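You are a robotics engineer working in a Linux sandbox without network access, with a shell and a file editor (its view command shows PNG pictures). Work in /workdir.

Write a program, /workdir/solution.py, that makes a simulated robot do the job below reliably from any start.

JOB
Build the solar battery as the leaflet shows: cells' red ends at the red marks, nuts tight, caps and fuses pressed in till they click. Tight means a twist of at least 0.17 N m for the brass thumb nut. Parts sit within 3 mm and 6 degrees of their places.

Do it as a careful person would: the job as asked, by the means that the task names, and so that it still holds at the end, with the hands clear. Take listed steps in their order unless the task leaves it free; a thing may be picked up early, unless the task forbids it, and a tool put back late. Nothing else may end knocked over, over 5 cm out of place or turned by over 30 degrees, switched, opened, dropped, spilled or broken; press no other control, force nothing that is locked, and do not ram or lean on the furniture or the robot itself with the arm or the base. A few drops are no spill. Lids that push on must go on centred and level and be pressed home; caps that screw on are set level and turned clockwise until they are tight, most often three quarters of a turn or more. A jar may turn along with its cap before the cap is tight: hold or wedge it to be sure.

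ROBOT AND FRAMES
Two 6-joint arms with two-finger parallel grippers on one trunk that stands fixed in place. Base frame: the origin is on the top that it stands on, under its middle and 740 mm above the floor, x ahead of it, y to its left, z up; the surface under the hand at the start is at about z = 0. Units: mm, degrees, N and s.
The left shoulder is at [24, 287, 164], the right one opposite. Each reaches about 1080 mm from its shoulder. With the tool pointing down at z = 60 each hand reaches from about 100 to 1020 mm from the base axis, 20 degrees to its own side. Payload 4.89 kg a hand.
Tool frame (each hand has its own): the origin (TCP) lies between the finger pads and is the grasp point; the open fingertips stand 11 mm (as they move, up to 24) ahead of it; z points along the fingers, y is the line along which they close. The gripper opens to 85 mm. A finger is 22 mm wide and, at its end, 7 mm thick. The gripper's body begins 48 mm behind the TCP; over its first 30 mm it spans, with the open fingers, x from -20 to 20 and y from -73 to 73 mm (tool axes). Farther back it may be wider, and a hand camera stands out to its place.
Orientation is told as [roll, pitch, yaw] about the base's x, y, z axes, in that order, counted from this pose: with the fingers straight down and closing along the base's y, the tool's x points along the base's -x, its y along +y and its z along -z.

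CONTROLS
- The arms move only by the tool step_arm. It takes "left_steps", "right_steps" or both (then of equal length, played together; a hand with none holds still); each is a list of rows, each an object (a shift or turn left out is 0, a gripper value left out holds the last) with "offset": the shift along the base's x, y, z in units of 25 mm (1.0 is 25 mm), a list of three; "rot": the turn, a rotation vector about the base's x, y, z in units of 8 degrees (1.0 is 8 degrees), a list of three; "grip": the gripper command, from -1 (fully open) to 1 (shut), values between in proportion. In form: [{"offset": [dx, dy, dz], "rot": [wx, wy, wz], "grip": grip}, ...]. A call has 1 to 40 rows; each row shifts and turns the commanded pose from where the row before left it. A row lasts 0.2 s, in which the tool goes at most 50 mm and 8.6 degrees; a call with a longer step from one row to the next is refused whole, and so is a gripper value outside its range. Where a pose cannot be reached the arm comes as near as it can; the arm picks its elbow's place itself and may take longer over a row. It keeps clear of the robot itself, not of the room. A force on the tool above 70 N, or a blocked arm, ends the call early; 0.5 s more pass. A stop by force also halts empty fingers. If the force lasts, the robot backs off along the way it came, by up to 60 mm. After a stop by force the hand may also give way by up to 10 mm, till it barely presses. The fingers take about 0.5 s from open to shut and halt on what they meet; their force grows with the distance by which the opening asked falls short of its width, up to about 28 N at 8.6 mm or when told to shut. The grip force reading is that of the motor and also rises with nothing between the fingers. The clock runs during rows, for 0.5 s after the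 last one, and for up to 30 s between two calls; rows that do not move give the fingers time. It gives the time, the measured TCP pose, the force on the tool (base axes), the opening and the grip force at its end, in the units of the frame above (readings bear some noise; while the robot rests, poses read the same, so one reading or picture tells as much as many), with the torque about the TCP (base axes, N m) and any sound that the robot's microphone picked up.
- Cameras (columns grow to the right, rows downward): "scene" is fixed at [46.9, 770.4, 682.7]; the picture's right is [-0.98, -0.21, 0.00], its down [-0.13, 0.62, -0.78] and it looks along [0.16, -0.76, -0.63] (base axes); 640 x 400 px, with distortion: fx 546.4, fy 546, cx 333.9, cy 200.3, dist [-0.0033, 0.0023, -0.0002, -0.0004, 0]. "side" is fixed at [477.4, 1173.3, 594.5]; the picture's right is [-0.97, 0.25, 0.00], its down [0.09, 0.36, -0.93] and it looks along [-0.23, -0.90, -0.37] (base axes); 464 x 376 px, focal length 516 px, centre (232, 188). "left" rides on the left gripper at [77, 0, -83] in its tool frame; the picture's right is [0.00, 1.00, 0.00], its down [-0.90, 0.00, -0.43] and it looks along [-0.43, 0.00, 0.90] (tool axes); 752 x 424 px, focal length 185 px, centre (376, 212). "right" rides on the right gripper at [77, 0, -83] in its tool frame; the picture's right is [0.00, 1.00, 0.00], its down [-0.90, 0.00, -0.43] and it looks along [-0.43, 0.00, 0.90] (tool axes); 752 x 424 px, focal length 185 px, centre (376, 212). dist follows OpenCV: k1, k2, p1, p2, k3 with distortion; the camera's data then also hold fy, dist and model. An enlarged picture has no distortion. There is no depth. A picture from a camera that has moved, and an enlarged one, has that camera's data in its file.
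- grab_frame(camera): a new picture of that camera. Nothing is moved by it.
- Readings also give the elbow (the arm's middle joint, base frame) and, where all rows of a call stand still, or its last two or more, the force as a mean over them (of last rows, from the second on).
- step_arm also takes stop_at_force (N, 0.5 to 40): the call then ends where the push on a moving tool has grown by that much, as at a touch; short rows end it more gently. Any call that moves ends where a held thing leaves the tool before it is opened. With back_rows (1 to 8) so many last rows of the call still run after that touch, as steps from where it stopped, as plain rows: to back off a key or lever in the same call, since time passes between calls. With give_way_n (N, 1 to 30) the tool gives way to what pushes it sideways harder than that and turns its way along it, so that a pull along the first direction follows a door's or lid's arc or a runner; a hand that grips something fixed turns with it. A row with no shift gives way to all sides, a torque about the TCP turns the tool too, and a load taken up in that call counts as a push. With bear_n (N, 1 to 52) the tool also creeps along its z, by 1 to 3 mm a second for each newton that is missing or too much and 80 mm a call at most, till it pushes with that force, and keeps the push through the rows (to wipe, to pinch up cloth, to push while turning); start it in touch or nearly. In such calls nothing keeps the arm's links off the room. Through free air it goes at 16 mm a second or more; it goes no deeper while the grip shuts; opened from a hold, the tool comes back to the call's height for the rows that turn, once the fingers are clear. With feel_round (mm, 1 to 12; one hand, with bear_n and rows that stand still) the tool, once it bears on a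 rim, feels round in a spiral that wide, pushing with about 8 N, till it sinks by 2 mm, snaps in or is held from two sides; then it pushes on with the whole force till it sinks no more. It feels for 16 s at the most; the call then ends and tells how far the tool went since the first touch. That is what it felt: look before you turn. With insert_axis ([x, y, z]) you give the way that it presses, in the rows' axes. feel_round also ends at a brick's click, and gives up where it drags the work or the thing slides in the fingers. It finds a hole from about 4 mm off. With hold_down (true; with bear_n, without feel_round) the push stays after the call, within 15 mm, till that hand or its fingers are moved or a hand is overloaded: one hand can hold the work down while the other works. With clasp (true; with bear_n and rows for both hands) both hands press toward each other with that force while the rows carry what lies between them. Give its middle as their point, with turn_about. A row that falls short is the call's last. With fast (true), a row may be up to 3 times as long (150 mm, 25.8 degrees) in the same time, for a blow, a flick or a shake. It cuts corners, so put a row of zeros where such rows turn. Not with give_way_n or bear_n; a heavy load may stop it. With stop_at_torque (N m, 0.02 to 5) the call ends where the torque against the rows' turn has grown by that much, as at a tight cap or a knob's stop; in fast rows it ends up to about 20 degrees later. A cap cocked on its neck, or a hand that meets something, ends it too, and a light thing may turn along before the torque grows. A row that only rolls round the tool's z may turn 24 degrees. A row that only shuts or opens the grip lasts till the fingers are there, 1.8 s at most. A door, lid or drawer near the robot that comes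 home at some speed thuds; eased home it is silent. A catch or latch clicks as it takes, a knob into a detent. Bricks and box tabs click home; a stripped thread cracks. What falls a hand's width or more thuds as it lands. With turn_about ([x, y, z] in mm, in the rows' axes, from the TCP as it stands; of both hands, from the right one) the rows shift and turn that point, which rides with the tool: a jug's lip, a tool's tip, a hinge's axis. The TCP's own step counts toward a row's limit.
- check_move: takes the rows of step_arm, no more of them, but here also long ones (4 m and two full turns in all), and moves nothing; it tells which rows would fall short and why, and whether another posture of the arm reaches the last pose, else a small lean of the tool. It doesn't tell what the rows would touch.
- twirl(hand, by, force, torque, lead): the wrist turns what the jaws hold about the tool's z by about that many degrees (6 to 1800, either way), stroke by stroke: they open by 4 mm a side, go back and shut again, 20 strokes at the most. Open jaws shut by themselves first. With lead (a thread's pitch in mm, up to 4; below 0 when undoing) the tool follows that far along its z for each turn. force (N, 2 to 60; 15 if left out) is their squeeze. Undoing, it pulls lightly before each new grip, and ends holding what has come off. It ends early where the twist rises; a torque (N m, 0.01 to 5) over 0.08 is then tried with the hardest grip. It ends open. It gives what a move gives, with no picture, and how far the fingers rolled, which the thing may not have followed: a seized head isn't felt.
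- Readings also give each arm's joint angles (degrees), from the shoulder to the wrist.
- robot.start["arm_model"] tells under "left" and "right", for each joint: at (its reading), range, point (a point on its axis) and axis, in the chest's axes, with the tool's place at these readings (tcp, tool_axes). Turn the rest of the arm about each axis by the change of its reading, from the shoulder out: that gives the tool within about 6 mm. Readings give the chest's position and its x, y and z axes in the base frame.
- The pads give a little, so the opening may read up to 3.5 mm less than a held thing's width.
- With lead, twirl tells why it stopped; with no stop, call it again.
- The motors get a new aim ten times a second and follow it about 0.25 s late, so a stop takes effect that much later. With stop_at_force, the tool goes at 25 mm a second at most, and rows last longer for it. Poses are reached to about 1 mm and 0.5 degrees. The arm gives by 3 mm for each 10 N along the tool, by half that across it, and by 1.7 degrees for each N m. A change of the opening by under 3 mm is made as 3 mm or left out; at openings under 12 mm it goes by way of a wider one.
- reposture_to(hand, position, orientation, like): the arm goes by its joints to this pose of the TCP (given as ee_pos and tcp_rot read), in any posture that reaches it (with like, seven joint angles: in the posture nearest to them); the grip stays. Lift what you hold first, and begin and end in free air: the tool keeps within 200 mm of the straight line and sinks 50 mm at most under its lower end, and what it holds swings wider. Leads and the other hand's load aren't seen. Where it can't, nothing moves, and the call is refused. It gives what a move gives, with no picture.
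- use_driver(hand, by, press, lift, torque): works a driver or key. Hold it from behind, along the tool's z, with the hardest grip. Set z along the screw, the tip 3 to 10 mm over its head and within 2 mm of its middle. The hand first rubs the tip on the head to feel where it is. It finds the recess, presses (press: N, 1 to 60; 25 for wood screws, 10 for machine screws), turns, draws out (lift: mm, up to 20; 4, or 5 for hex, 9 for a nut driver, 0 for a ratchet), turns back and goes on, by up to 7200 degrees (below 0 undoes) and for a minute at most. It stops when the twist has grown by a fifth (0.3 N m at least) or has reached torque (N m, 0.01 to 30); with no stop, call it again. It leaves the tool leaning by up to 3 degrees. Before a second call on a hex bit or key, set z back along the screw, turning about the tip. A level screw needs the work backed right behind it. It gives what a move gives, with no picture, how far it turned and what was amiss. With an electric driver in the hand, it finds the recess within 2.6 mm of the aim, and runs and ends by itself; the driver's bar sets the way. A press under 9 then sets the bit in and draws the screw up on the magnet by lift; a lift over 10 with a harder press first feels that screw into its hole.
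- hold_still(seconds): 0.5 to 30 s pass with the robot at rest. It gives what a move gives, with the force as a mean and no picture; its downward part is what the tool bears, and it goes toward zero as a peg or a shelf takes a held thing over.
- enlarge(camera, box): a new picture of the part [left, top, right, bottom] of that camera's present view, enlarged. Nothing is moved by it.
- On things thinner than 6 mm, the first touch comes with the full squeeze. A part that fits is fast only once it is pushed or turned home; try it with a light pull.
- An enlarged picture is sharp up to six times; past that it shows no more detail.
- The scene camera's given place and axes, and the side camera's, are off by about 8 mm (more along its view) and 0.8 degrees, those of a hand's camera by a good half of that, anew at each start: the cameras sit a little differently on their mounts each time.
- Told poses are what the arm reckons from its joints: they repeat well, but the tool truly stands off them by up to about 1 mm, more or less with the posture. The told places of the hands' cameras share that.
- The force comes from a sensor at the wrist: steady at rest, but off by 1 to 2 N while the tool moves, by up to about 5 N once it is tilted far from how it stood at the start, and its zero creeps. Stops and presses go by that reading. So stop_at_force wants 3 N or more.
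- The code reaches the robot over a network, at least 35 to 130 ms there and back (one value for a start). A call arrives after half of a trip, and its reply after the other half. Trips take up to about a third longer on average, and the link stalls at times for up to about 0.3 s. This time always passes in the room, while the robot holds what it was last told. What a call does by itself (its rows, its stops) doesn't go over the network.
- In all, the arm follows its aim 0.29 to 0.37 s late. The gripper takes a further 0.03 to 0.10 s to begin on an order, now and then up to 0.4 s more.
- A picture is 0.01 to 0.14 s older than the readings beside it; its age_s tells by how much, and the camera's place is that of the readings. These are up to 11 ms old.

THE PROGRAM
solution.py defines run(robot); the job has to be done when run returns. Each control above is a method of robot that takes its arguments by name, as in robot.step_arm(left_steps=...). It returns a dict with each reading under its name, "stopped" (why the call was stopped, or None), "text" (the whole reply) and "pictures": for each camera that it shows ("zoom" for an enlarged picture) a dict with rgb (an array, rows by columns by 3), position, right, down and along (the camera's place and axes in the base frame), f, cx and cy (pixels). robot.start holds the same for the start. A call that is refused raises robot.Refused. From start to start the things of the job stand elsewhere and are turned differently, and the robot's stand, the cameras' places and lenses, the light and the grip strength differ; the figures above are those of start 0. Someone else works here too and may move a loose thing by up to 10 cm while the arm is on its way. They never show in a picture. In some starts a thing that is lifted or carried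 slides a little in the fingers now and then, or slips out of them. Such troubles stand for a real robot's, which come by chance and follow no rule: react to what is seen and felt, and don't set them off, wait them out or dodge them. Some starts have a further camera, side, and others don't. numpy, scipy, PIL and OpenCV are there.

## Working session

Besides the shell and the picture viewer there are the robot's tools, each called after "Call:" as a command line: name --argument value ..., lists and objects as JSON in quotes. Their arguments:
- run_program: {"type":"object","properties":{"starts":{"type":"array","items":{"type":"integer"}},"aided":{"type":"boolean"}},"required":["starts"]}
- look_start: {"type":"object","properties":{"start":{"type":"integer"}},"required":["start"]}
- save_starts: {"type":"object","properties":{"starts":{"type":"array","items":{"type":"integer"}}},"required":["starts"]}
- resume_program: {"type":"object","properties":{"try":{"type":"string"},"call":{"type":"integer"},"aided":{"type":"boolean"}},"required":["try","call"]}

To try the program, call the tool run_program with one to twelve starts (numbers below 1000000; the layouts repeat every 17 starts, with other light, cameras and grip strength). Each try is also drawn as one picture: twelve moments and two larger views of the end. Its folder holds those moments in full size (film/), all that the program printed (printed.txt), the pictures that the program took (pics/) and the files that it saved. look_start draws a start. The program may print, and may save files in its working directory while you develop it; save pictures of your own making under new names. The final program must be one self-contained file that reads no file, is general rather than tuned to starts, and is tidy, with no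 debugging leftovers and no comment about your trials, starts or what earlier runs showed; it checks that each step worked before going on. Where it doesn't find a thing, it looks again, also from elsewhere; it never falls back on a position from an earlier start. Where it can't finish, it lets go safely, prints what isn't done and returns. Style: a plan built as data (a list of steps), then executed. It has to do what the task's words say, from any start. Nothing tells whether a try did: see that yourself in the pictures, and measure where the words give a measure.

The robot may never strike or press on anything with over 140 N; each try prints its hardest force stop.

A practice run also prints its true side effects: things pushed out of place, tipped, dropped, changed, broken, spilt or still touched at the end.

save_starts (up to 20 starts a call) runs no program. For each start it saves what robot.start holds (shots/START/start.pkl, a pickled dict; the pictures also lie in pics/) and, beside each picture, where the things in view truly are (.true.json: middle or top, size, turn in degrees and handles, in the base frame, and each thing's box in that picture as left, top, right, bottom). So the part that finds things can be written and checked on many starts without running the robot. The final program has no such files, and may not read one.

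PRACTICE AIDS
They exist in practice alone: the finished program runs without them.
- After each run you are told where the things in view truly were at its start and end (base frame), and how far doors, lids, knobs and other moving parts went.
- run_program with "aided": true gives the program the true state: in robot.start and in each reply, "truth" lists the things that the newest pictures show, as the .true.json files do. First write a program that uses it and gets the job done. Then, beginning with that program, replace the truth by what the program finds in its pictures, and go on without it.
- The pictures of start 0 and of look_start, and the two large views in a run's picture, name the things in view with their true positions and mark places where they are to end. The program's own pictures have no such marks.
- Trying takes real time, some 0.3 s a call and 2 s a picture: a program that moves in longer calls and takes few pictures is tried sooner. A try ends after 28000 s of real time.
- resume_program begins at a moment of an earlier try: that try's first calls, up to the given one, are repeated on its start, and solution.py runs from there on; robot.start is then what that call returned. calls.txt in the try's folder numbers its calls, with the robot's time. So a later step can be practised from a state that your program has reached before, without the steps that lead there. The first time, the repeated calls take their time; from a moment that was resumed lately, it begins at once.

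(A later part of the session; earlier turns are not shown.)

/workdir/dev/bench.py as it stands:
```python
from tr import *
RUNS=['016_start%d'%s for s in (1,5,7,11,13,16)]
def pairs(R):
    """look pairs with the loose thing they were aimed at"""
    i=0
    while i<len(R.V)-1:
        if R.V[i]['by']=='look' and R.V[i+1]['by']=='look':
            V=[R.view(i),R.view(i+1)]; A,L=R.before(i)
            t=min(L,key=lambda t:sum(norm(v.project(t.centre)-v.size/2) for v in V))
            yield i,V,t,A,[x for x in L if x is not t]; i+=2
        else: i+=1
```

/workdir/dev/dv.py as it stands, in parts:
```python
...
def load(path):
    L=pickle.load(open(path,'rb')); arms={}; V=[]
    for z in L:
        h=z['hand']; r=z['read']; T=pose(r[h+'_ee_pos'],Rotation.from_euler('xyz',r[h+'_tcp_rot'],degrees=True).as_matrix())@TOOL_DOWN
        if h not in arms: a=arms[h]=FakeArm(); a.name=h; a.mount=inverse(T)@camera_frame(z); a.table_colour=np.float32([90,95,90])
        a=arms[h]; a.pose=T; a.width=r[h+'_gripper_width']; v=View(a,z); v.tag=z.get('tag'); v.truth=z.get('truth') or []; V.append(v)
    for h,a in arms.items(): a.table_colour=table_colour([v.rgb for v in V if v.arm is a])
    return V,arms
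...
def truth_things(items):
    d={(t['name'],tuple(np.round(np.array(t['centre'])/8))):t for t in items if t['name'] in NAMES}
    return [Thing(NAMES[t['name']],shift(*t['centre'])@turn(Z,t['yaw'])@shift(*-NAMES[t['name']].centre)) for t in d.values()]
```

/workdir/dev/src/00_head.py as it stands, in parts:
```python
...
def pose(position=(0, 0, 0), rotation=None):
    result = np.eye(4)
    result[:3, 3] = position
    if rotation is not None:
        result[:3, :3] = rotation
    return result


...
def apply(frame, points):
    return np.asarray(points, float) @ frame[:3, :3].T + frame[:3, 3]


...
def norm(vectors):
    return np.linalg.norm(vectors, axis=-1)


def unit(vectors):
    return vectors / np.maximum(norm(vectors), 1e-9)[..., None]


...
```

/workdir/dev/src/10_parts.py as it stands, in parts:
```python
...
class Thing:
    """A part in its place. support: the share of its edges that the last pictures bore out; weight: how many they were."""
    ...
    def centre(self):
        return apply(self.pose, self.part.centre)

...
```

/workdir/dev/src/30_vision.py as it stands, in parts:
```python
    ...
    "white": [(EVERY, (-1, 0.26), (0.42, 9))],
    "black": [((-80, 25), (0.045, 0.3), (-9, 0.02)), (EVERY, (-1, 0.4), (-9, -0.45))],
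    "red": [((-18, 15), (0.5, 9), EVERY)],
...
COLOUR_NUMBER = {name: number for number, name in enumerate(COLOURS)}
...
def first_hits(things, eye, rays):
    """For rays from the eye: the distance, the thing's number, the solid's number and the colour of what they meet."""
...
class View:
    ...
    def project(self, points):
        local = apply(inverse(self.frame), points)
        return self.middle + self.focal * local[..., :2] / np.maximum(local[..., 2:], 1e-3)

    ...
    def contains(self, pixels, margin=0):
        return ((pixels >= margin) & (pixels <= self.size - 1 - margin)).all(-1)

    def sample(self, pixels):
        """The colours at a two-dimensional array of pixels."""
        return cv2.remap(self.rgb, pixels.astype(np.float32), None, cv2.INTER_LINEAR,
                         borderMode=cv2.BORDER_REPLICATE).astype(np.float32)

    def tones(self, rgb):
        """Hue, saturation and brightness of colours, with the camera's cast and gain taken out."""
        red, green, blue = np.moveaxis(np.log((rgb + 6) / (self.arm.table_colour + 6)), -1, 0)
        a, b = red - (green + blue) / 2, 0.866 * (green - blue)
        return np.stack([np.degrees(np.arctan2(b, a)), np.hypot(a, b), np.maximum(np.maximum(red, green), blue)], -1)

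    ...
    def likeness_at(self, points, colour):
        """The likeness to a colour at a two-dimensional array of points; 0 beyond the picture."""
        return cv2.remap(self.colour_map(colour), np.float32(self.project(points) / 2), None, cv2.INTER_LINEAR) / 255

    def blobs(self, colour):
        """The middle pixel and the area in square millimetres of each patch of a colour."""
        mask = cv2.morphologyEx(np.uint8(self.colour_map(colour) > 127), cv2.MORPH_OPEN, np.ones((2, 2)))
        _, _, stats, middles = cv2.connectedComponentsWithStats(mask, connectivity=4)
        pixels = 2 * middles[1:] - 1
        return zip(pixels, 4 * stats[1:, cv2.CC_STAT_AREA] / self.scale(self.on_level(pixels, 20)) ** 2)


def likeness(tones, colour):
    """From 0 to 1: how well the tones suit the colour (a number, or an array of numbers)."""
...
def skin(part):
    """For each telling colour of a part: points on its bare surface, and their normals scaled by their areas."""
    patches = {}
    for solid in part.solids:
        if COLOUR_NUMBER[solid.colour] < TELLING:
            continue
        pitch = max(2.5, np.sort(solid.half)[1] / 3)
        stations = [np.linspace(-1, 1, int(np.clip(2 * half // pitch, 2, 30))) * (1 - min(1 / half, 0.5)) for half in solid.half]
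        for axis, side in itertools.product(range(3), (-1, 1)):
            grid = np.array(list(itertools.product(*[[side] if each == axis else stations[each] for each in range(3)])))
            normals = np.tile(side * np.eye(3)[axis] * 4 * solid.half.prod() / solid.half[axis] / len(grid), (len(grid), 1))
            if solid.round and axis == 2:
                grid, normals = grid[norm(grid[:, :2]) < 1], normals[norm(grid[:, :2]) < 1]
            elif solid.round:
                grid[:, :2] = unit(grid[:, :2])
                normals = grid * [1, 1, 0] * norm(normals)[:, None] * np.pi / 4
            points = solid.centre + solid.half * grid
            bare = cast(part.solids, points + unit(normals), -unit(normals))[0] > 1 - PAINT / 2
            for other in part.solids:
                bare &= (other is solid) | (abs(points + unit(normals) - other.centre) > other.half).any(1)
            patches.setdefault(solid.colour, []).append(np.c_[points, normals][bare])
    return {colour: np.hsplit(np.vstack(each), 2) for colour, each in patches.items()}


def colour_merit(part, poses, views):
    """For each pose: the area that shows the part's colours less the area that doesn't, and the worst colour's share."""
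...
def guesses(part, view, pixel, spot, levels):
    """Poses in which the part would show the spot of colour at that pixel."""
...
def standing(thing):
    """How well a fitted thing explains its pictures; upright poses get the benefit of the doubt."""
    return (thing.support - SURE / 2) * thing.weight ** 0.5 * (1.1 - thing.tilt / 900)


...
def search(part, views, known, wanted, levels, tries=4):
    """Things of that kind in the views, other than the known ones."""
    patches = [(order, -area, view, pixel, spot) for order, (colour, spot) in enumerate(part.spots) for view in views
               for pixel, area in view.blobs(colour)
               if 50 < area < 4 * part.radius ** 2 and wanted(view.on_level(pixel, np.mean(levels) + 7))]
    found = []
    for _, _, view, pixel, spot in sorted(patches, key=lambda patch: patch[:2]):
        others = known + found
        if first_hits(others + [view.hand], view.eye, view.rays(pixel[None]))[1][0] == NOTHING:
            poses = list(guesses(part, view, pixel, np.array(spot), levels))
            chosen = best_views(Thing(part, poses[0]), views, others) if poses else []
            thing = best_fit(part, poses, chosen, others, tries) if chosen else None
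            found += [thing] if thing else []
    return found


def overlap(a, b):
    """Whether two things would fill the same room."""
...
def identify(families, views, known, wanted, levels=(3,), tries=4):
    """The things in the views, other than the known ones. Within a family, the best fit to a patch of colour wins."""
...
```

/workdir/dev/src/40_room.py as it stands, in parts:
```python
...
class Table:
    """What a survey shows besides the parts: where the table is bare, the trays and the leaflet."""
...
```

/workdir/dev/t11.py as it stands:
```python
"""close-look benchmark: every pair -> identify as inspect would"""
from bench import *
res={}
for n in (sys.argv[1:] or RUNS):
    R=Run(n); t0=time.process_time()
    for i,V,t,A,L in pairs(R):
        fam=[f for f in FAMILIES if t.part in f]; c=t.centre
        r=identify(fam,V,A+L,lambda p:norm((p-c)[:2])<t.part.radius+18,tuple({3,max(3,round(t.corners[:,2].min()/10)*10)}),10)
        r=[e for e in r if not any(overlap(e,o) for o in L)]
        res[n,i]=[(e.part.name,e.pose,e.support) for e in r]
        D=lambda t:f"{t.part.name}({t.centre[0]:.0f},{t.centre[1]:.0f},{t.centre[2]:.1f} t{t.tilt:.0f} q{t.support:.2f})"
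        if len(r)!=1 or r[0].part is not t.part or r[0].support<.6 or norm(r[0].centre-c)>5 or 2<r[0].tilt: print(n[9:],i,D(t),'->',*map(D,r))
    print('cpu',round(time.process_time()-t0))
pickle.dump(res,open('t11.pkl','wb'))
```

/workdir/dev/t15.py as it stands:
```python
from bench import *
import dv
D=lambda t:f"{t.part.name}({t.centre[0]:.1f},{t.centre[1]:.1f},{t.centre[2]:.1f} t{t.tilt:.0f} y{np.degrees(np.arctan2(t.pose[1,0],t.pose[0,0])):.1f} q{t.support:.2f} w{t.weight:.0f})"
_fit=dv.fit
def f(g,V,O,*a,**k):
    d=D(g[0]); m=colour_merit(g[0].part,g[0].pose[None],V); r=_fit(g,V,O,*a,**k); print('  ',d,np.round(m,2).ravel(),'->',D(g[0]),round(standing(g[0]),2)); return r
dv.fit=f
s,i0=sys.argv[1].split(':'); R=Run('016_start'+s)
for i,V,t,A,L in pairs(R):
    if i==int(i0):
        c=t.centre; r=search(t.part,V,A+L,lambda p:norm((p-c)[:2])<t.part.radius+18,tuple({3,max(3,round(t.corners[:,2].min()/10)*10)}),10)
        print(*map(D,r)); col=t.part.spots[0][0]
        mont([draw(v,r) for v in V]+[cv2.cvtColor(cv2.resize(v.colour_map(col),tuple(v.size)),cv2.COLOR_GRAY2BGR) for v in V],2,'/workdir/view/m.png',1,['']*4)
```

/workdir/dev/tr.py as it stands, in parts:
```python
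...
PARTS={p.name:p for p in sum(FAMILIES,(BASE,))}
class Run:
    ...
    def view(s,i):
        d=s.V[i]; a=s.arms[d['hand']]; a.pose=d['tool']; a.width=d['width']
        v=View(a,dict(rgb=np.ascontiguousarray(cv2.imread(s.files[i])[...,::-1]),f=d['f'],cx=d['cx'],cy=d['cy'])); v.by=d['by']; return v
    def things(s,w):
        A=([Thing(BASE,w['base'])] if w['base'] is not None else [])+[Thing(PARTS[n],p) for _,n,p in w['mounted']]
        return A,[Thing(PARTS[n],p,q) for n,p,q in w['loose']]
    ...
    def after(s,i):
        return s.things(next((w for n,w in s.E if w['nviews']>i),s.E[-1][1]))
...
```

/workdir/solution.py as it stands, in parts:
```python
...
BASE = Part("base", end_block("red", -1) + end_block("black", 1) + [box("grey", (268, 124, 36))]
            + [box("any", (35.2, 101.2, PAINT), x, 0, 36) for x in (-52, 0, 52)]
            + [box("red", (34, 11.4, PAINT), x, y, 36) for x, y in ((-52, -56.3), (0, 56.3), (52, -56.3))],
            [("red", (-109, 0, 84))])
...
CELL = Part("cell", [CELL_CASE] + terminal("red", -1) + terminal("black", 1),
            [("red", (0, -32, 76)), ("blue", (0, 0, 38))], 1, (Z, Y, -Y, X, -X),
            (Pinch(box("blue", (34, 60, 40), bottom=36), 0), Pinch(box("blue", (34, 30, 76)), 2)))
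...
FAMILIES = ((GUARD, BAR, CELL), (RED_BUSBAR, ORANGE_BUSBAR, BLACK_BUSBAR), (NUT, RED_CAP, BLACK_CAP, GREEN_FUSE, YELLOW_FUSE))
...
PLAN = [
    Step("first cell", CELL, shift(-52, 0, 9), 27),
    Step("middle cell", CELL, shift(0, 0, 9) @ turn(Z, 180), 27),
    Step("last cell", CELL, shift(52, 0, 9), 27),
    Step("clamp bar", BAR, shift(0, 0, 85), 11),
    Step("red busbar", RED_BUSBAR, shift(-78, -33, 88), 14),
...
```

View /workdir/view/m.png

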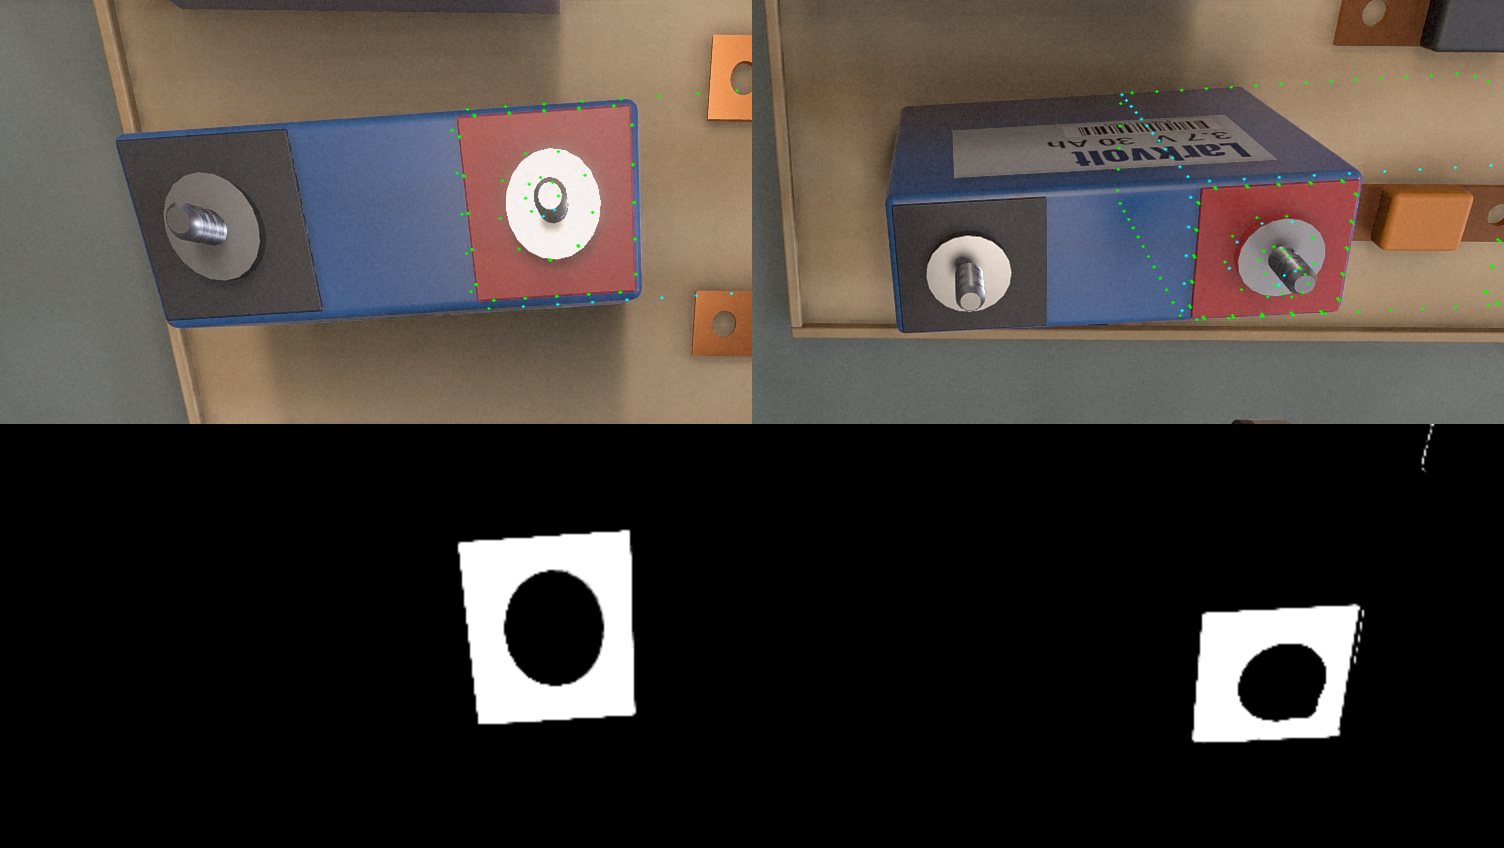

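```bash
cd /workdir/dev; cat > t16.py <<'E'
from bench import *
R=Run('016_start7')
for i,px in((27,[(160,170),(270,260),(380,200),(50,200),(300,50)]),(28,[(160,230),(270,300),(370,250),(200,120),(300,380)])):
    v=R.view(i); print(v.arm.table_colour)
    for p in px:
        c=v.rgb[p[1]-5:p[1]+5,p[0]-5:p[0]+5].mean((0,1)); print(p,c.round(),v.tones(c).round(2))
# all black plates on cells / base and table tones
for n in RUNS+['015_start0','015_start3','015_start12']:
    R=Run(n); out=[];tab=[]
    for i in range(len(R.V)):
        if R.V[i]['by'] not in('sweep','calibrate'): continue
        v=R.view(i); A,L=R.after(30)
        for t in A+L:
            pts={'cell':[(11,44,76),(-11,21,76)],'base':[(115,-10,84)],'guard':[(0,0,69)],'black busbar':[(0,0,10)],'black cap':[(0,0,20)]}.get(t.part.name)
            if pts and t.support>.6 or t.part is BASE:
                p=apply(t.pose,pts); u=v.project(p)
                if v.contains(u,3).all() and (abs(first_hits(A+L+[v.hand],v.eye,unit(p-v.eye))[0]-norm(p-v.eye))<1).all():
                    out+=[(t.part.name,v.tones(v.sample((u[0]+np.mgrid[-2:3,-2:3].T))).mean((0,1)),v.tones(v.sample((u[0]+np.mgrid[-2:3,-2:3].T)).mean((0,1))))]
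    print(n)
    for nm in('cell','base','guard','black busbar','black cap'):
        a=np.array([o[2] for o in out if o[0]==nm])
        if len(a): print('  ',nm,len(a),'hue',np.percentile(a[:,0],[0,100]).round(),'sat',np.percentile(a[:,1],[0,100]).round(2),'br',np.percentile(a[:,2],[0,100]).round(2),'like',likeness(a,COLOUR_NUMBER['black']).min().round(2))
E
python3 t16.py
```

```text
[81. 83. 78.]
(160, 170) [39. 35. 34.] [-21.31   0.1   -0.67]
(270, 260) [41. 37. 36.] [-13.55   0.09  -0.62]
(380, 200) [ 53.  68. 103.] [-137.59    0.58    0.26]
(50, 200) [76. 76. 71.] [19.23  0.03 -0.06]
(300, 50) [76. 60. 43.] [29.47  0.41 -0.06]
[81. 83. 78.]
(160, 230) [31. 28. 27.] [-10.76   0.1   -0.85]
(270, 300) [44. 40. 38.] [-15.59   0.1   -0.56]
(370, 250) [43. 58. 94.] [-139.38    0.66    0.17]
(200, 120) [32. 27. 28.] [-29.35   0.16  -0.82]
(300, 380) [68. 69. 67.] [-1.2488e+02  2.0000e-02 -1.5000e-01]
016_start1
   cell 12 hue [-44.   6.] sat [0.09 0.13] br [-0.89 -0.08] like 1.0
   base 11 hue [-109.    3.] sat [0.08 0.14] br [-0.6  -0.04] like 0.0
   guard 2 hue [-3.  5.] sat [0.12 0.13] br [-0.43 -0.07] like 1.0
   black busbar 4 hue [-64.  -6.] sat [0.08 0.11] br [-0.61 -0.27] like 1.0
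   black cap 11 hue [-14.   8.] sat [0.1  0.13] br [-0.54 -0.02] like 0.74
016_start5
   cell 3 hue [-49.  -7.] sat [0.11 0.12] br [-0.73 -0.6 ] like 1.0
   base 14 hue [-29.  -1.] sat [0.09 0.11] br [-0.51  0.04] like 0.4
   guard 1 hue [-15. -15.] sat [0.1 0.1] br [-0.37 -0.37] like 1.0
   black busbar 3 hue [-27.  -8.] sat [0.09 0.12] br [-0.5  -0.27] like 1.0
   black cap 3 hue [-10.   3.] sat [0.11 0.12] br [-0.16 -0.1 ] like 1.0
016_start7
   cell 8 hue [-32.   2.] sat [0.08 0.13] br [-0.8  -0.67] like 1.0
   base 15 hue [-30.   8.] sat [0.08 0.14] br [-0.75  0.06] like 0.28
   guard 1 hue [-4. -4.] sat [0.11 0.11] br [-0.47 -0.47] like 1.0
   black busbar 2 hue [-16.  -6.] sat [0.11 0.11] br [-0.39 -0.3 ] like 1.0
   black cap 6 hue [-11.   5.] sat [0.1  0.13] br [-0.5  -0.15] like 1.0
016_start11
   base 15 hue [-21.  14.] sat [0.09 0.17] br [-0.6  -0.14] like 1.0
   guard 2 hue [13. 15.] sat [0.16 0.16] br [-0.63 -0.26] like 1.0
   black busbar 2 hue [-14.  -4.] sat [0.1  0.11] br [-0.65 -0.21] like 1.0
016_start13
   cell 6 hue [-22.   7.] sat [0.08 0.14] br [-0.86 -0.48] like 1.0
   base 13 hue [-22.  11.] sat [0.08 0.15] br [-0.53  0.06] like 0.27
   guard 2 hue [-3. -1.] sat [0.1  0.11] br [-0.39 -0.06] like 1.0
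   black busbar 2 hue [-16.   1.] sat [0.11 0.14] br [-0.43 -0.18] like 1.0
   black cap 8 hue [-29.   4.] sat [0.08 0.14] br [-0.45 -0.01] like 0.71
016_start16
   cell 3 hue [-24.  -2.] sat [0.09 0.11] br [-0.35 -0.11] like 1.0
   base 15 hue [-78.  -6.] sat [0.06 0.1 ] br [-0.51 -0.08] like 0.67
   guard 1 hue [-10. -10.] sat [0.09 0.09] br [-0.14 -0.14] like 1.0
   black busbar 4 hue [-43. -15.] sat [0.07 0.1 ] br [-0.55 -0.12] like 0.76
   black cap 3 hue [-7. -1.] sat [0.09 0.1 ] br [-0.27 -0.17] like 1.0
015_start0
   cell 6 hue [  5. 165.] sat [0.   0.52] br [-0.46  0.68] like 0.0
   base 22 hue [-52.  14.] sat [0.07 0.15] br [-0.59  0.45] like 0.0
   guard 4 hue [-4.  7.] sat [0.11 0.12] br [-0.37  0.  ] like 0.62
   black busbar 8 hue [-42.   3.] sat [0.07 0.16] br [-0.54 -0.13] like 0.85
   black cap 7 hue [-10.   4.] sat [0.09 0.14] br [-0.3   0.03] like 0.45
015_start3
   cell 58 hue [-26.  38.] sat [0.05 0.4 ] br [-0.92  0.5 ] like 0.0
   base 56 hue [-104.    3.] sat [0.07 0.14] br [-0.65  0.06] like 0.0
   guard 22 hue [-13.   4.] sat [0.09 0.13] br [-0.81 -0.13] like 1.0
   black busbar 54 hue [-70.   5.] sat [0.06 0.17] br [-0.65 -0.07] like 0.83
   black cap 34 hue [-10.  12.] sat [0.09 0.13] br [-0.48 -0.12] like 1.0
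015_start12
   cell 2 hue [-13.  -7.] sat [0.1 0.1] br [-0.75 -0.48] like 1.0
   base 14 hue [-16.  -0.] sat [0.09 0.11] br [-0.56 -0.04] like 0.86
   guard 1 hue [-0. -0.] sat [0.12 0.12] br [-0.07 -0.07] like 1.0
   black busbar 4 hue [-33.  -5.] sat [0.08 0.11] br [-0.52 -0.14] like 0.91
   black cap 2 hue [-3. -3.] sat [0.11 0.11] br [-0.28 -0.13] like 1.0
```

```bash
cd /workdir/dev; cat > t17.py <<'E'
from bench import *
D=lambda t:f"{t.part.name}({t.centre[0]:.1f},{t.centre[1]:.1f},{t.centre[2]:.1f} t{t.tilt:.0f} y{np.degrees(np.arctan2(t.pose[1,0],t.pose[0,0])):.1f} q{t.support:.2f} w{t.weight:.0f})"
R=Run('016_start7')
for i,V,t,A,L in pairs(R):
    if i==27:
        print(D(t)); print(colour_merit(CELL,t.pose[None],V[:1]),colour_merit(CELL,t.pose[None],V[1:]))
        for col,(p,n) in skin(CELL).items():
            print(col,len(p),np.sum(n[:,2]>0),[V[k].likeness_at(apply(t.pose,p[n[:,2]>0])[None],col).mean().round(2) for k in(0,1)])
        for v in V:
            for px,a in v.blobs('red'):
                if a>50: print(px,a,[D(Thing(CELL,g)) for g in guesses(CELL,v,px,np.array(CELL.spots[0][1]),(3,10))])
E
python3 t17.py
```

```text
cell(432.2,616.4,51.8 t0 y-86.2 q0.59 w0)
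(array([1638.91918214]), array([0.83082479])) (array([-450.95377539]), array([0.30055564]))
blue 136 14 [np.float64(0.84), np.float64(0.33)]
red 65 21 [np.float64(0.91), np.float64(0.97)]
black 65 21 [np.float64(0.93), np.float64(0.96)]
[548.7603445  201.95862198] 1569.3565903169513 ['cell(404.0,580.8,48.2 t0 y-177.1 q0.00 w0)', 'cell(369.0,612.8,48.2 t0 y91.4 q0.00 w0)', 'cell(455.8,599.8,53.0 t90 y-87.1 q0.00 w0)', 'cell(403.6,643.5,60.0 t90 y-4.3 q0.00 w0)', 'cell(400.7,644.4,53.0 t90 y180.0 q0.00 w0)', 'cell(408.7,592.7,53.0 t90 y16.4 q0.00 w0)', 'cell(408.3,650.2,60.0 t90 y163.6 q0.00 w0)']
[517.54332029 245.94913359] 1273.4957299135478 ['cell(431.6,617.0,48.2 t0 y-87.1 q0.00 w0)', 'cell(433.1,589.5,53.0 t90 y45.0 q0.00 w0)', 'cell(408.3,630.2,53.0 t90 y-174.2 q0.00 w0)', 'cell(429.2,592.7,60.0 t90 y57.1 q0.00 w0)', 'cell(411.4,638.9,60.0 t90 y-177.1 q0.00 w0)']
```

```bash
cd /workdir/dev; python3 - <<'E'
p='src/30_vision.py'; s=open(p).read()
s=s.replace("stations = [np.linspace(-1, 1, int(np.clip(2 * half // pitch, 2, 30))) * (1 - min(1 / half, 0.5)) for half in solid.half]","stations = [(np.arange(count) + 0.5) * 2 / count - 1 for count in np.clip(2 * solid.half // pitch, 1, 50)]")
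s=s.replace("            found += [thing] if thing else []\n","""            twins = [other for other in found if thing and overlap(thing, other)]
            if thing and all(standing(thing) > standing(twin) for twin in twins):
                found = [other for other in found if other not in twins] + [thing]
""")
s=s.replace('"black": [((-80, 25), (0.045, 0.3), (-9, 0.02))','"black": [((-110, 25), (0.045, 0.3), (-9, 0.08))')
open(p,'w').write(s)
E
python3 t11.py
cat > t18.py <<'E'
"""survey benchmark against close-look results + truth"""
from bench import *
import json
D=lambda t:f"{t.part.name}({t.centre[0]:.0f},{t.centre[1]:.0f},{t.centre[2]:.0f} t{t.tilt:.0f} q{t.support:.2f})"
for n in (sys.argv[1:] or RUNS+['015_start0','015_start3','015_start12']):
    R=Run(n); idx=[]
    for i,v in enumerate(R.V):
        if v['by']!='sweep': break
        idx.append(i)
    V=[R.view(i) for i in idx]; w=next(w for e,w in R.E if e=='survey'); A,_=R.things(w); t0=time.process_time()
    T=Table(V); L=identify(FAMILIES,V,A,lambda p:p[0]<T.back+5 and abs(p[1]-A[0].centre[1])<620)
    s=int(n.split('start')[1]); truth=truth_things(sum((json.load(open(f)) for f in glob.glob(f'/workdir/shots/{s%17}/pics/*.true.json')),[]))
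    want={p:sum(st.part is p for st in PLAN) for p in PARTS.values() if p is not BASE}
    print(n,'cpu',round(time.process_time()-t0),'back',T.back,len(T.fixtures),'min q',[round(min([t.support for t in sorted([t for t in L if t.part is p],key=lambda t:-t.support)[:k]]or[0]),2) for p,k in want.items()])
    print('   missed',[D(t) for t in truth if t.part is not BASE and not any(x.part is t.part and norm(x.centre-t.centre)<8 for x in L)],[p.name for p,k in want.items() if sum(t.part is p for t in L)<k])
    print('   extra',*[D(t) for p,k in want.items() for t in sorted([t for t in L if t.part is p],key=lambda t:-t.support)[k:]])
    print('   odd',*[D(t) for p,k in want.items() for t in sorted([t for t in L if t.part is p],key=lambda t:-t.support)[:k] if t.tilt>3])
E
python3 t18.py
```

```text
1 39 yellow fuse(479,213,7.2 t90 q0.50) -> yellow fuse(480,213,4.9 t90 q0.73)
cpu 21
5 24 thumb nut(189,458,8.6 t90 q0.57) -> thumb nut(188,458,10.3 t90 q0.73)
5 38 black cap(424,188,19.2 t90 q0.55) ->
5 42 yellow fuse(505,-114,3.7 t90 q0.55) -> yellow fuse(503,-114,8.4 t107 q0.78)
5 44 green fuse(437,-119,7.8 t112 q0.67) -> green fuse(437,-119,8.0 t108 q0.77)
5 58 black cap(430,-491,12.6 t90 q0.53) ->
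cpu 23
7 37 thumb nut(190,414,9.3 t90 q0.66) -> thumb nut(190,415,11.5 t90 q0.70)
7 41 yellow fuse(495,147,3.2 t90 q0.59) -> yellow fuse(495,146,5.6 t90 q0.74)
cpu 27
11 24 thumb nut(188,383,8.3 t90 q0.64) -> thumb nut(188,382,10.6 t90 q0.75)
11 40 clamp bar(550,39,11.3 t90 q0.48) ->
11 42 red busbar(281,-4,6.3 t0 q0.73) -> red busbar(281,-5,5.3 t0 q0.88) black busbar(271,-53,4.3 t6 q0.59)
11 44 yellow fuse(501,-162,3.7 t90 q0.55) -> yellow fuse(501,-163,5.8 t90 q0.66)
11 58 guard(363,-425,39.0 t0 q0.79) ->
11 60 black cap(320,-509,13.0 t90 q0.50) ->
11 62 black cap(329,-560,13.0 t90 q0.49) ->
11 64 black cap(433,-605,12.9 t90 q0.48) ->
cpu 32
13 40 clamp bar(549,66,11.7 t90 q0.46) -> clamp bar(567,62,1.0 t0 q0.46)
13 46 green fuse(438,-216,8.2 t106 q0.70) -> green fuse(437,-216,9.4 t107 q0.80)
13 56 clamp bar(371,-315,11.9 t0 q0.48) -> clamp bar(364,-315,11.4 t0 q0.96)
cpu 27
16 42 clamp bar(544,28,12.1 t90 q0.49) ->
16 44 red cap(553,-100,23.9 t101 q0.53) ->
16 46 yellow fuse(492,-165,6.0 t90 q0.55) -> yellow fuse(492,-166,4.7 t90 q0.74)
16 48 black cap(555,-211,20.6 t100 q0.48) ->
16 56 green fuse(449,-260,16.7 t0 q0.46) -> green fuse(448,-260,23.5 t0 q0.89)
cpu 26Traceback (most recent call last):
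  File "/workdir/dev/t18.py", line 12, in <module>
    s=int(n.split('start')[1]); truth=truth_things(sum((json.load(open(f)) for f in glob.glob(f'/workdir/shots/{s%17}/pics/*.true.json')),[]))
                                                   ~~~^^^^^^^^^^^^^^^^^^^^^^^^^^^^^^^^^^^^^^^^^^^^^^^^^^^^^^^^^^^^^^^^^^^^^^^^^^^^^^^^^^^^^^^
TypeError: can only concatenate list (not "dict") to list
```

```bash
cd /workdir/dev; sed -i "s/json.load(open(f)) for f/json.load(open(f))['things'] for f/" t18.py; python3 t18.py; python3 t15.py 11:58
```

```text
016_start1 cpu 67 back 560 2 min q [np.float64(0.79), np.float64(0.9), np.float64(0.66), np.float64(0.86), np.float64(0.81), np.float64(0.85), np.float64(0.67), np.float64(0.67), np.float64(0.68), np.float64(0.75), np.float64(0.67)]
   missed [] []
   extra black cap(573,234,40 t137 q0.59) black cap(559,171,17 t90 q0.46)
   odd yellow fuse(478,212,8 t90 q0.67)
016_start5 cpu 40 back 540.0 3 min q [np.float64(0.92), np.float64(0.93), np.float64(0.54), np.float64(0.72), np.float64(0.68), np.float64(0.77), np.float64(0.48), np.float64(0.76), np.float64(0.71), np.float64(0.69), np.float64(0.72)]
   missed [] []
   extra black busbar(241,-549,8 t0 q0.48) black cap(425,186,15 t90 q0.60) black cap(433,-496,13 t90 q0.56)
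   odd thumb nut(189,458,9 t90 q0.58) green fuse(437,-119,9 t110 q0.69) yellow fuse(503,-114,10 t108 q0.72)
016_start7 cpu 53 back 560 2 min q [np.float64(0.87), np.float64(0.95), np.float64(0.64), np.float64(0.86), np.float64(0.79), np.float64(0.82), np.float64(0.69), np.float64(0.72), np.float64(0.66), np.float64(0.78), np.float64(0.67)]
   missed [] []
   extra clamp bar(546,143,7 t0 q0.53) red cap(553,199,25 t71 q0.52) black cap(371,383,13 t90 q0.65) black cap(552,86,25 t90 q0.46)
   odd thumb nut(190,414,9 t90 q0.69) yellow fuse(495,147,3 t90 q0.67)
016_start11 cpu 98 back 560 2 min q [np.float64(0.82), np.float64(0.86), np.float64(0.62), np.float64(0.74), np.float64(0.84), np.float64(0.83), np.float64(0.64), np.float64(0.68), np.float64(0.59), np.float64(0.76), np.float64(0.72)]
   missed [] []
   extra clamp bar(549,38,8 t0 q0.49) black cap(370,-566,13 t90 q0.55) black cap(410,-184,-8 t90 q0.53) black cap(331,-560,13 t90 q0.52) black cap(431,-603,13 t90 q0.47)
   odd thumb nut(188,383,8 t90 q0.64) yellow fuse(500,-162,4 t90 q0.72)
016_start13 cpu 53 back 560 2 min q [np.float64(0.78), np.float64(0.95), np.float64(0.63), np.float64(0.75), np.float64(0.78), np.float64(0.78), np.float64(0.59), np.float64(0.78), np.float64(0.66), np.float64(0.71), np.float64(0.83)]
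   missed [] []
   extra clamp bar(551,54,2 t0 q0.50) black cap(419,-154,13 t90 q0.51)
   odd green fuse(438,-215,11 t117 q0.71) yellow fuse(492,-260,24 t4 q0.83)
016_start16 cpu 62 back 560 2 min q [0, np.float64(0.91), np.float64(0.63), np.float64(0.83), np.float64(0.85), np.float64(0.79), np.float64(0.73), np.float64(0.73), np.float64(0.64), np.float64(0.72), np.float64(0.66)]
   missed ['guard(365,-425,41 t0 q0.00)'] ['guard']
   extra clamp bar(542,27,13 t0 q0.52) red cap(549,-101,29 t114 q0.53) black cap(417,-242,20 t0 q0.53) black cap(555,-219,23 t90 q0.47)
   odd black cap(577,-159,36 t90 q0.64) yellow fuse(492,-165,7 t90 q0.66)
015_start0 cpu 30 back 536.0 3 min q [np.float64(0.78), np.float64(0.92), np.float64(0.63), 0, np.float64(0.85), np.float64(0.81), np.float64(0.58), np.float64(0.75), np.float64(0.67), np.float64(0.77), np.float64(0.71)]
   missed ['red busbar(325,215,11 t0 q0.00)', 'thumb nut(70,267,9 t0 q0.00)'] ['red busbar', 'thumb nut']
   extra orange busbar(324,335,12 t0 q0.82)
   odd orange busbar(325,215,12 t7 q0.90) green fuse(477,-192,2 t90 q0.77) yellow fuse(487,-116,2 t90 q0.71)
015_start3 cpu 44 back 560 2 min q [0, np.float64(0.8), np.float64(0.66), np.float64(0.86), np.float64(0.85), 0, np.float64(0.55), np.float64(0.78), np.float64(0.68), np.float64(0.78), np.float64(0.7)]
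   missed ['black busbar(325,275,11 t0 q0.00)', 'guard(365,-425,41 t0 q0.00)'] ['guard', 'black busbar']
   extra clamp bar(544,38,9 t0 q0.49) orange busbar(325,275,2 t180 q0.79) black cap(210,3,13 t179 q0.45)
   odd yellow fuse(488,-186,6 t90 q0.70)
015_start12 cpu 45 back 560 2 min q [0, np.float64(0.95), np.float64(0.6), np.float64(0.58), np.float64(0.69), np.float64(0.64), np.float64(0.64), np.float64(0.78), np.float64(0.71), np.float64(0.71), np.float64(0.73)]
   missed ['guard(365,-425,41 t0 q0.00)'] ['guard']
   extra clamp bar(542,4,9 t0 q0.51) red cap(550,-131,27 t79 q0.49) black cap(235,-486,-1 t90 q0.51) black cap(448,107,13 t90 q0.45)
   odd yellow fuse(502,-206,4 t90 q0.73)
   guard(340.3,-551.1,8.2 t0 y18.0 q0.00 w0) [546.84   0.79] -> guard(339.6,-550.4,10.8 t0 y20.8 q0.07 w107) -1.73
   guard(322.6,-528.4,23.2 t0 y142.1 q0.00 w0) [471.93   0.83] -> guard(323.5,-529.3,23.5 t0 y142.8 q0.08 w124) -1.79
   guard(430.0,-454.4,26.2 t0 y0.0 q0.00 w0) [428.39   0.68] -> guard(428.1,-453.8,29.0 t0 y-0.2 q0.08 w146) -1.89
   guard(387.2,-434.2,17.2 t0 y94.9 q0.00 w0) [352.23   0.65] -> guard(390.0,-434.3,15.3 t0 y96.4 q0.09 w148) -1.86
   guard(365.4,-422.1,49.5 t0 y-179.2 q0.00 w0) [8.5819e+02 8.5000e-01] -> guard(365.3,-422.6,49.5 t0 y-178.4 q0.26 w145) 0.49
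   guard(266.8,-468.6,37.5 t0 y168.3 q0.00 w0) [289.52   0.75] -> guard(266.4,-468.7,35.4 t0 y168.2 q0.08 w88) -1.54
   guard(431.3,-385.9,41.2 t0 y-1.0 q0.00 w0) [147.23   0.56] -> guard(431.5,-385.8,43.0 t0 y-1.0 q0.10 w157) -1.79
   guard(422.6,-514.4,37.5 t0 y3.3 q0.00 w0) [346.62   0.65] -> guard(422.9,-515.3,35.7 t0 y2.7 q0.07 w165) -2.21
   guard(267.5,-465.1,36.8 t0 y168.6 q0.00 w0) [285.45   0.74] -> guard(267.8,-465.2,38.3 t0 y168.1 q0.05 w100) -1.87
   guard(262.1,-467.8,32.2 t0 y-3.3 q0.00 w0) [302.31   0.76] -> guard(261.2,-468.1,34.1 t0 y-3.5 q0.11 w80) -1.11
   guard(317.1,-552.4,27.8 t0 y7.6 q0.00 w0) [426.98   0.86] -> guard(315.2,-552.3,29.1 t0 y8.3 q0.12 w91) -1.09
   guard(407.8,-532.3,28.5 t0 y103.4 q0.00 w0) [276.86   0.62] -> guard(407.3,-532.7,29.4 t0 y101.2 q0.08 w133) -1.89
   guard(320.0,-515.2,43.5 t0 y-3.6 q0.00 w0) [488.7    0.85] -> guard(321.0,-517.3,50.1 t0 y-0.6 q0.11 w111) -1.3
   guard(327.5,-532.9,33.8 t0 y116.4 q0.00 w0) [484.3    0.88] -> guard(326.6,-532.1,34.4 t0 y116.3 q0.10 w96) -1.3
   guard(337.6,-535.4,30.8 t0 y72.4 q0.00 w0) [476.35   0.79] -> guard(335.9,-535.5,33.1 t0 y72.1 q0.10 w94) -1.32
   guard(332.6,-532.9,35.2 t0 y51.9 q0.00 w0) [476.33   0.8 ] -> guard(334.5,-531.7,34.6 t0 y53.6 q0.12 w86) -1.09
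   guard(423.6,-513.9,32.2 t0 y-1.0 q0.00 w0) [350.64   0.65] -> guard(424.1,-515.8,29.7 t0 y0.1 q0.11 w168) -1.71
   guard(416.0,-526.5,21.7 t0 y51.4 q0.00 w0) [298.58   0.61] -> guard(416.2,-527.6,20.1 t0 y52.0 q0.06 w154) -2.18
   guard(408.5,-539.1,34.5 t0 y114.4 q0.00 w0) [274.68   0.62] -> guard(407.9,-537.8,36.8 t0 y115.7 q0.11 w127) -1.39
   guard(413.5,-523.9,28.5 t0 y30.7 q0.00 w0) [232.46   0.59] -> guard(413.5,-523.7,28.1 t0 y30.7 q0.05 w162) -2.4
   guard(383.9,-438.3,27.8 t0 y119.7 q0.00 w0) [380.11   0.67] -> guard(385.1,-439.3,30.0 t0 y119.5 q0.10 w181) -1.85
   guard(383.9,-438.3,27.0 t0 y72.2 q0.00 w0) [299.57   0.63] -> guard(383.8,-439.2,25.6 t0 y73.1 q0.16 w147) -0.83
   guard(563.4,-546.8,58.5 t0 y158.1 q0.00 w0) [9.6049e+02 9.6000e-01] -> guard(564.2,-547.7,59.1 t0 y157.6 q0.06 w110) -1.92
```

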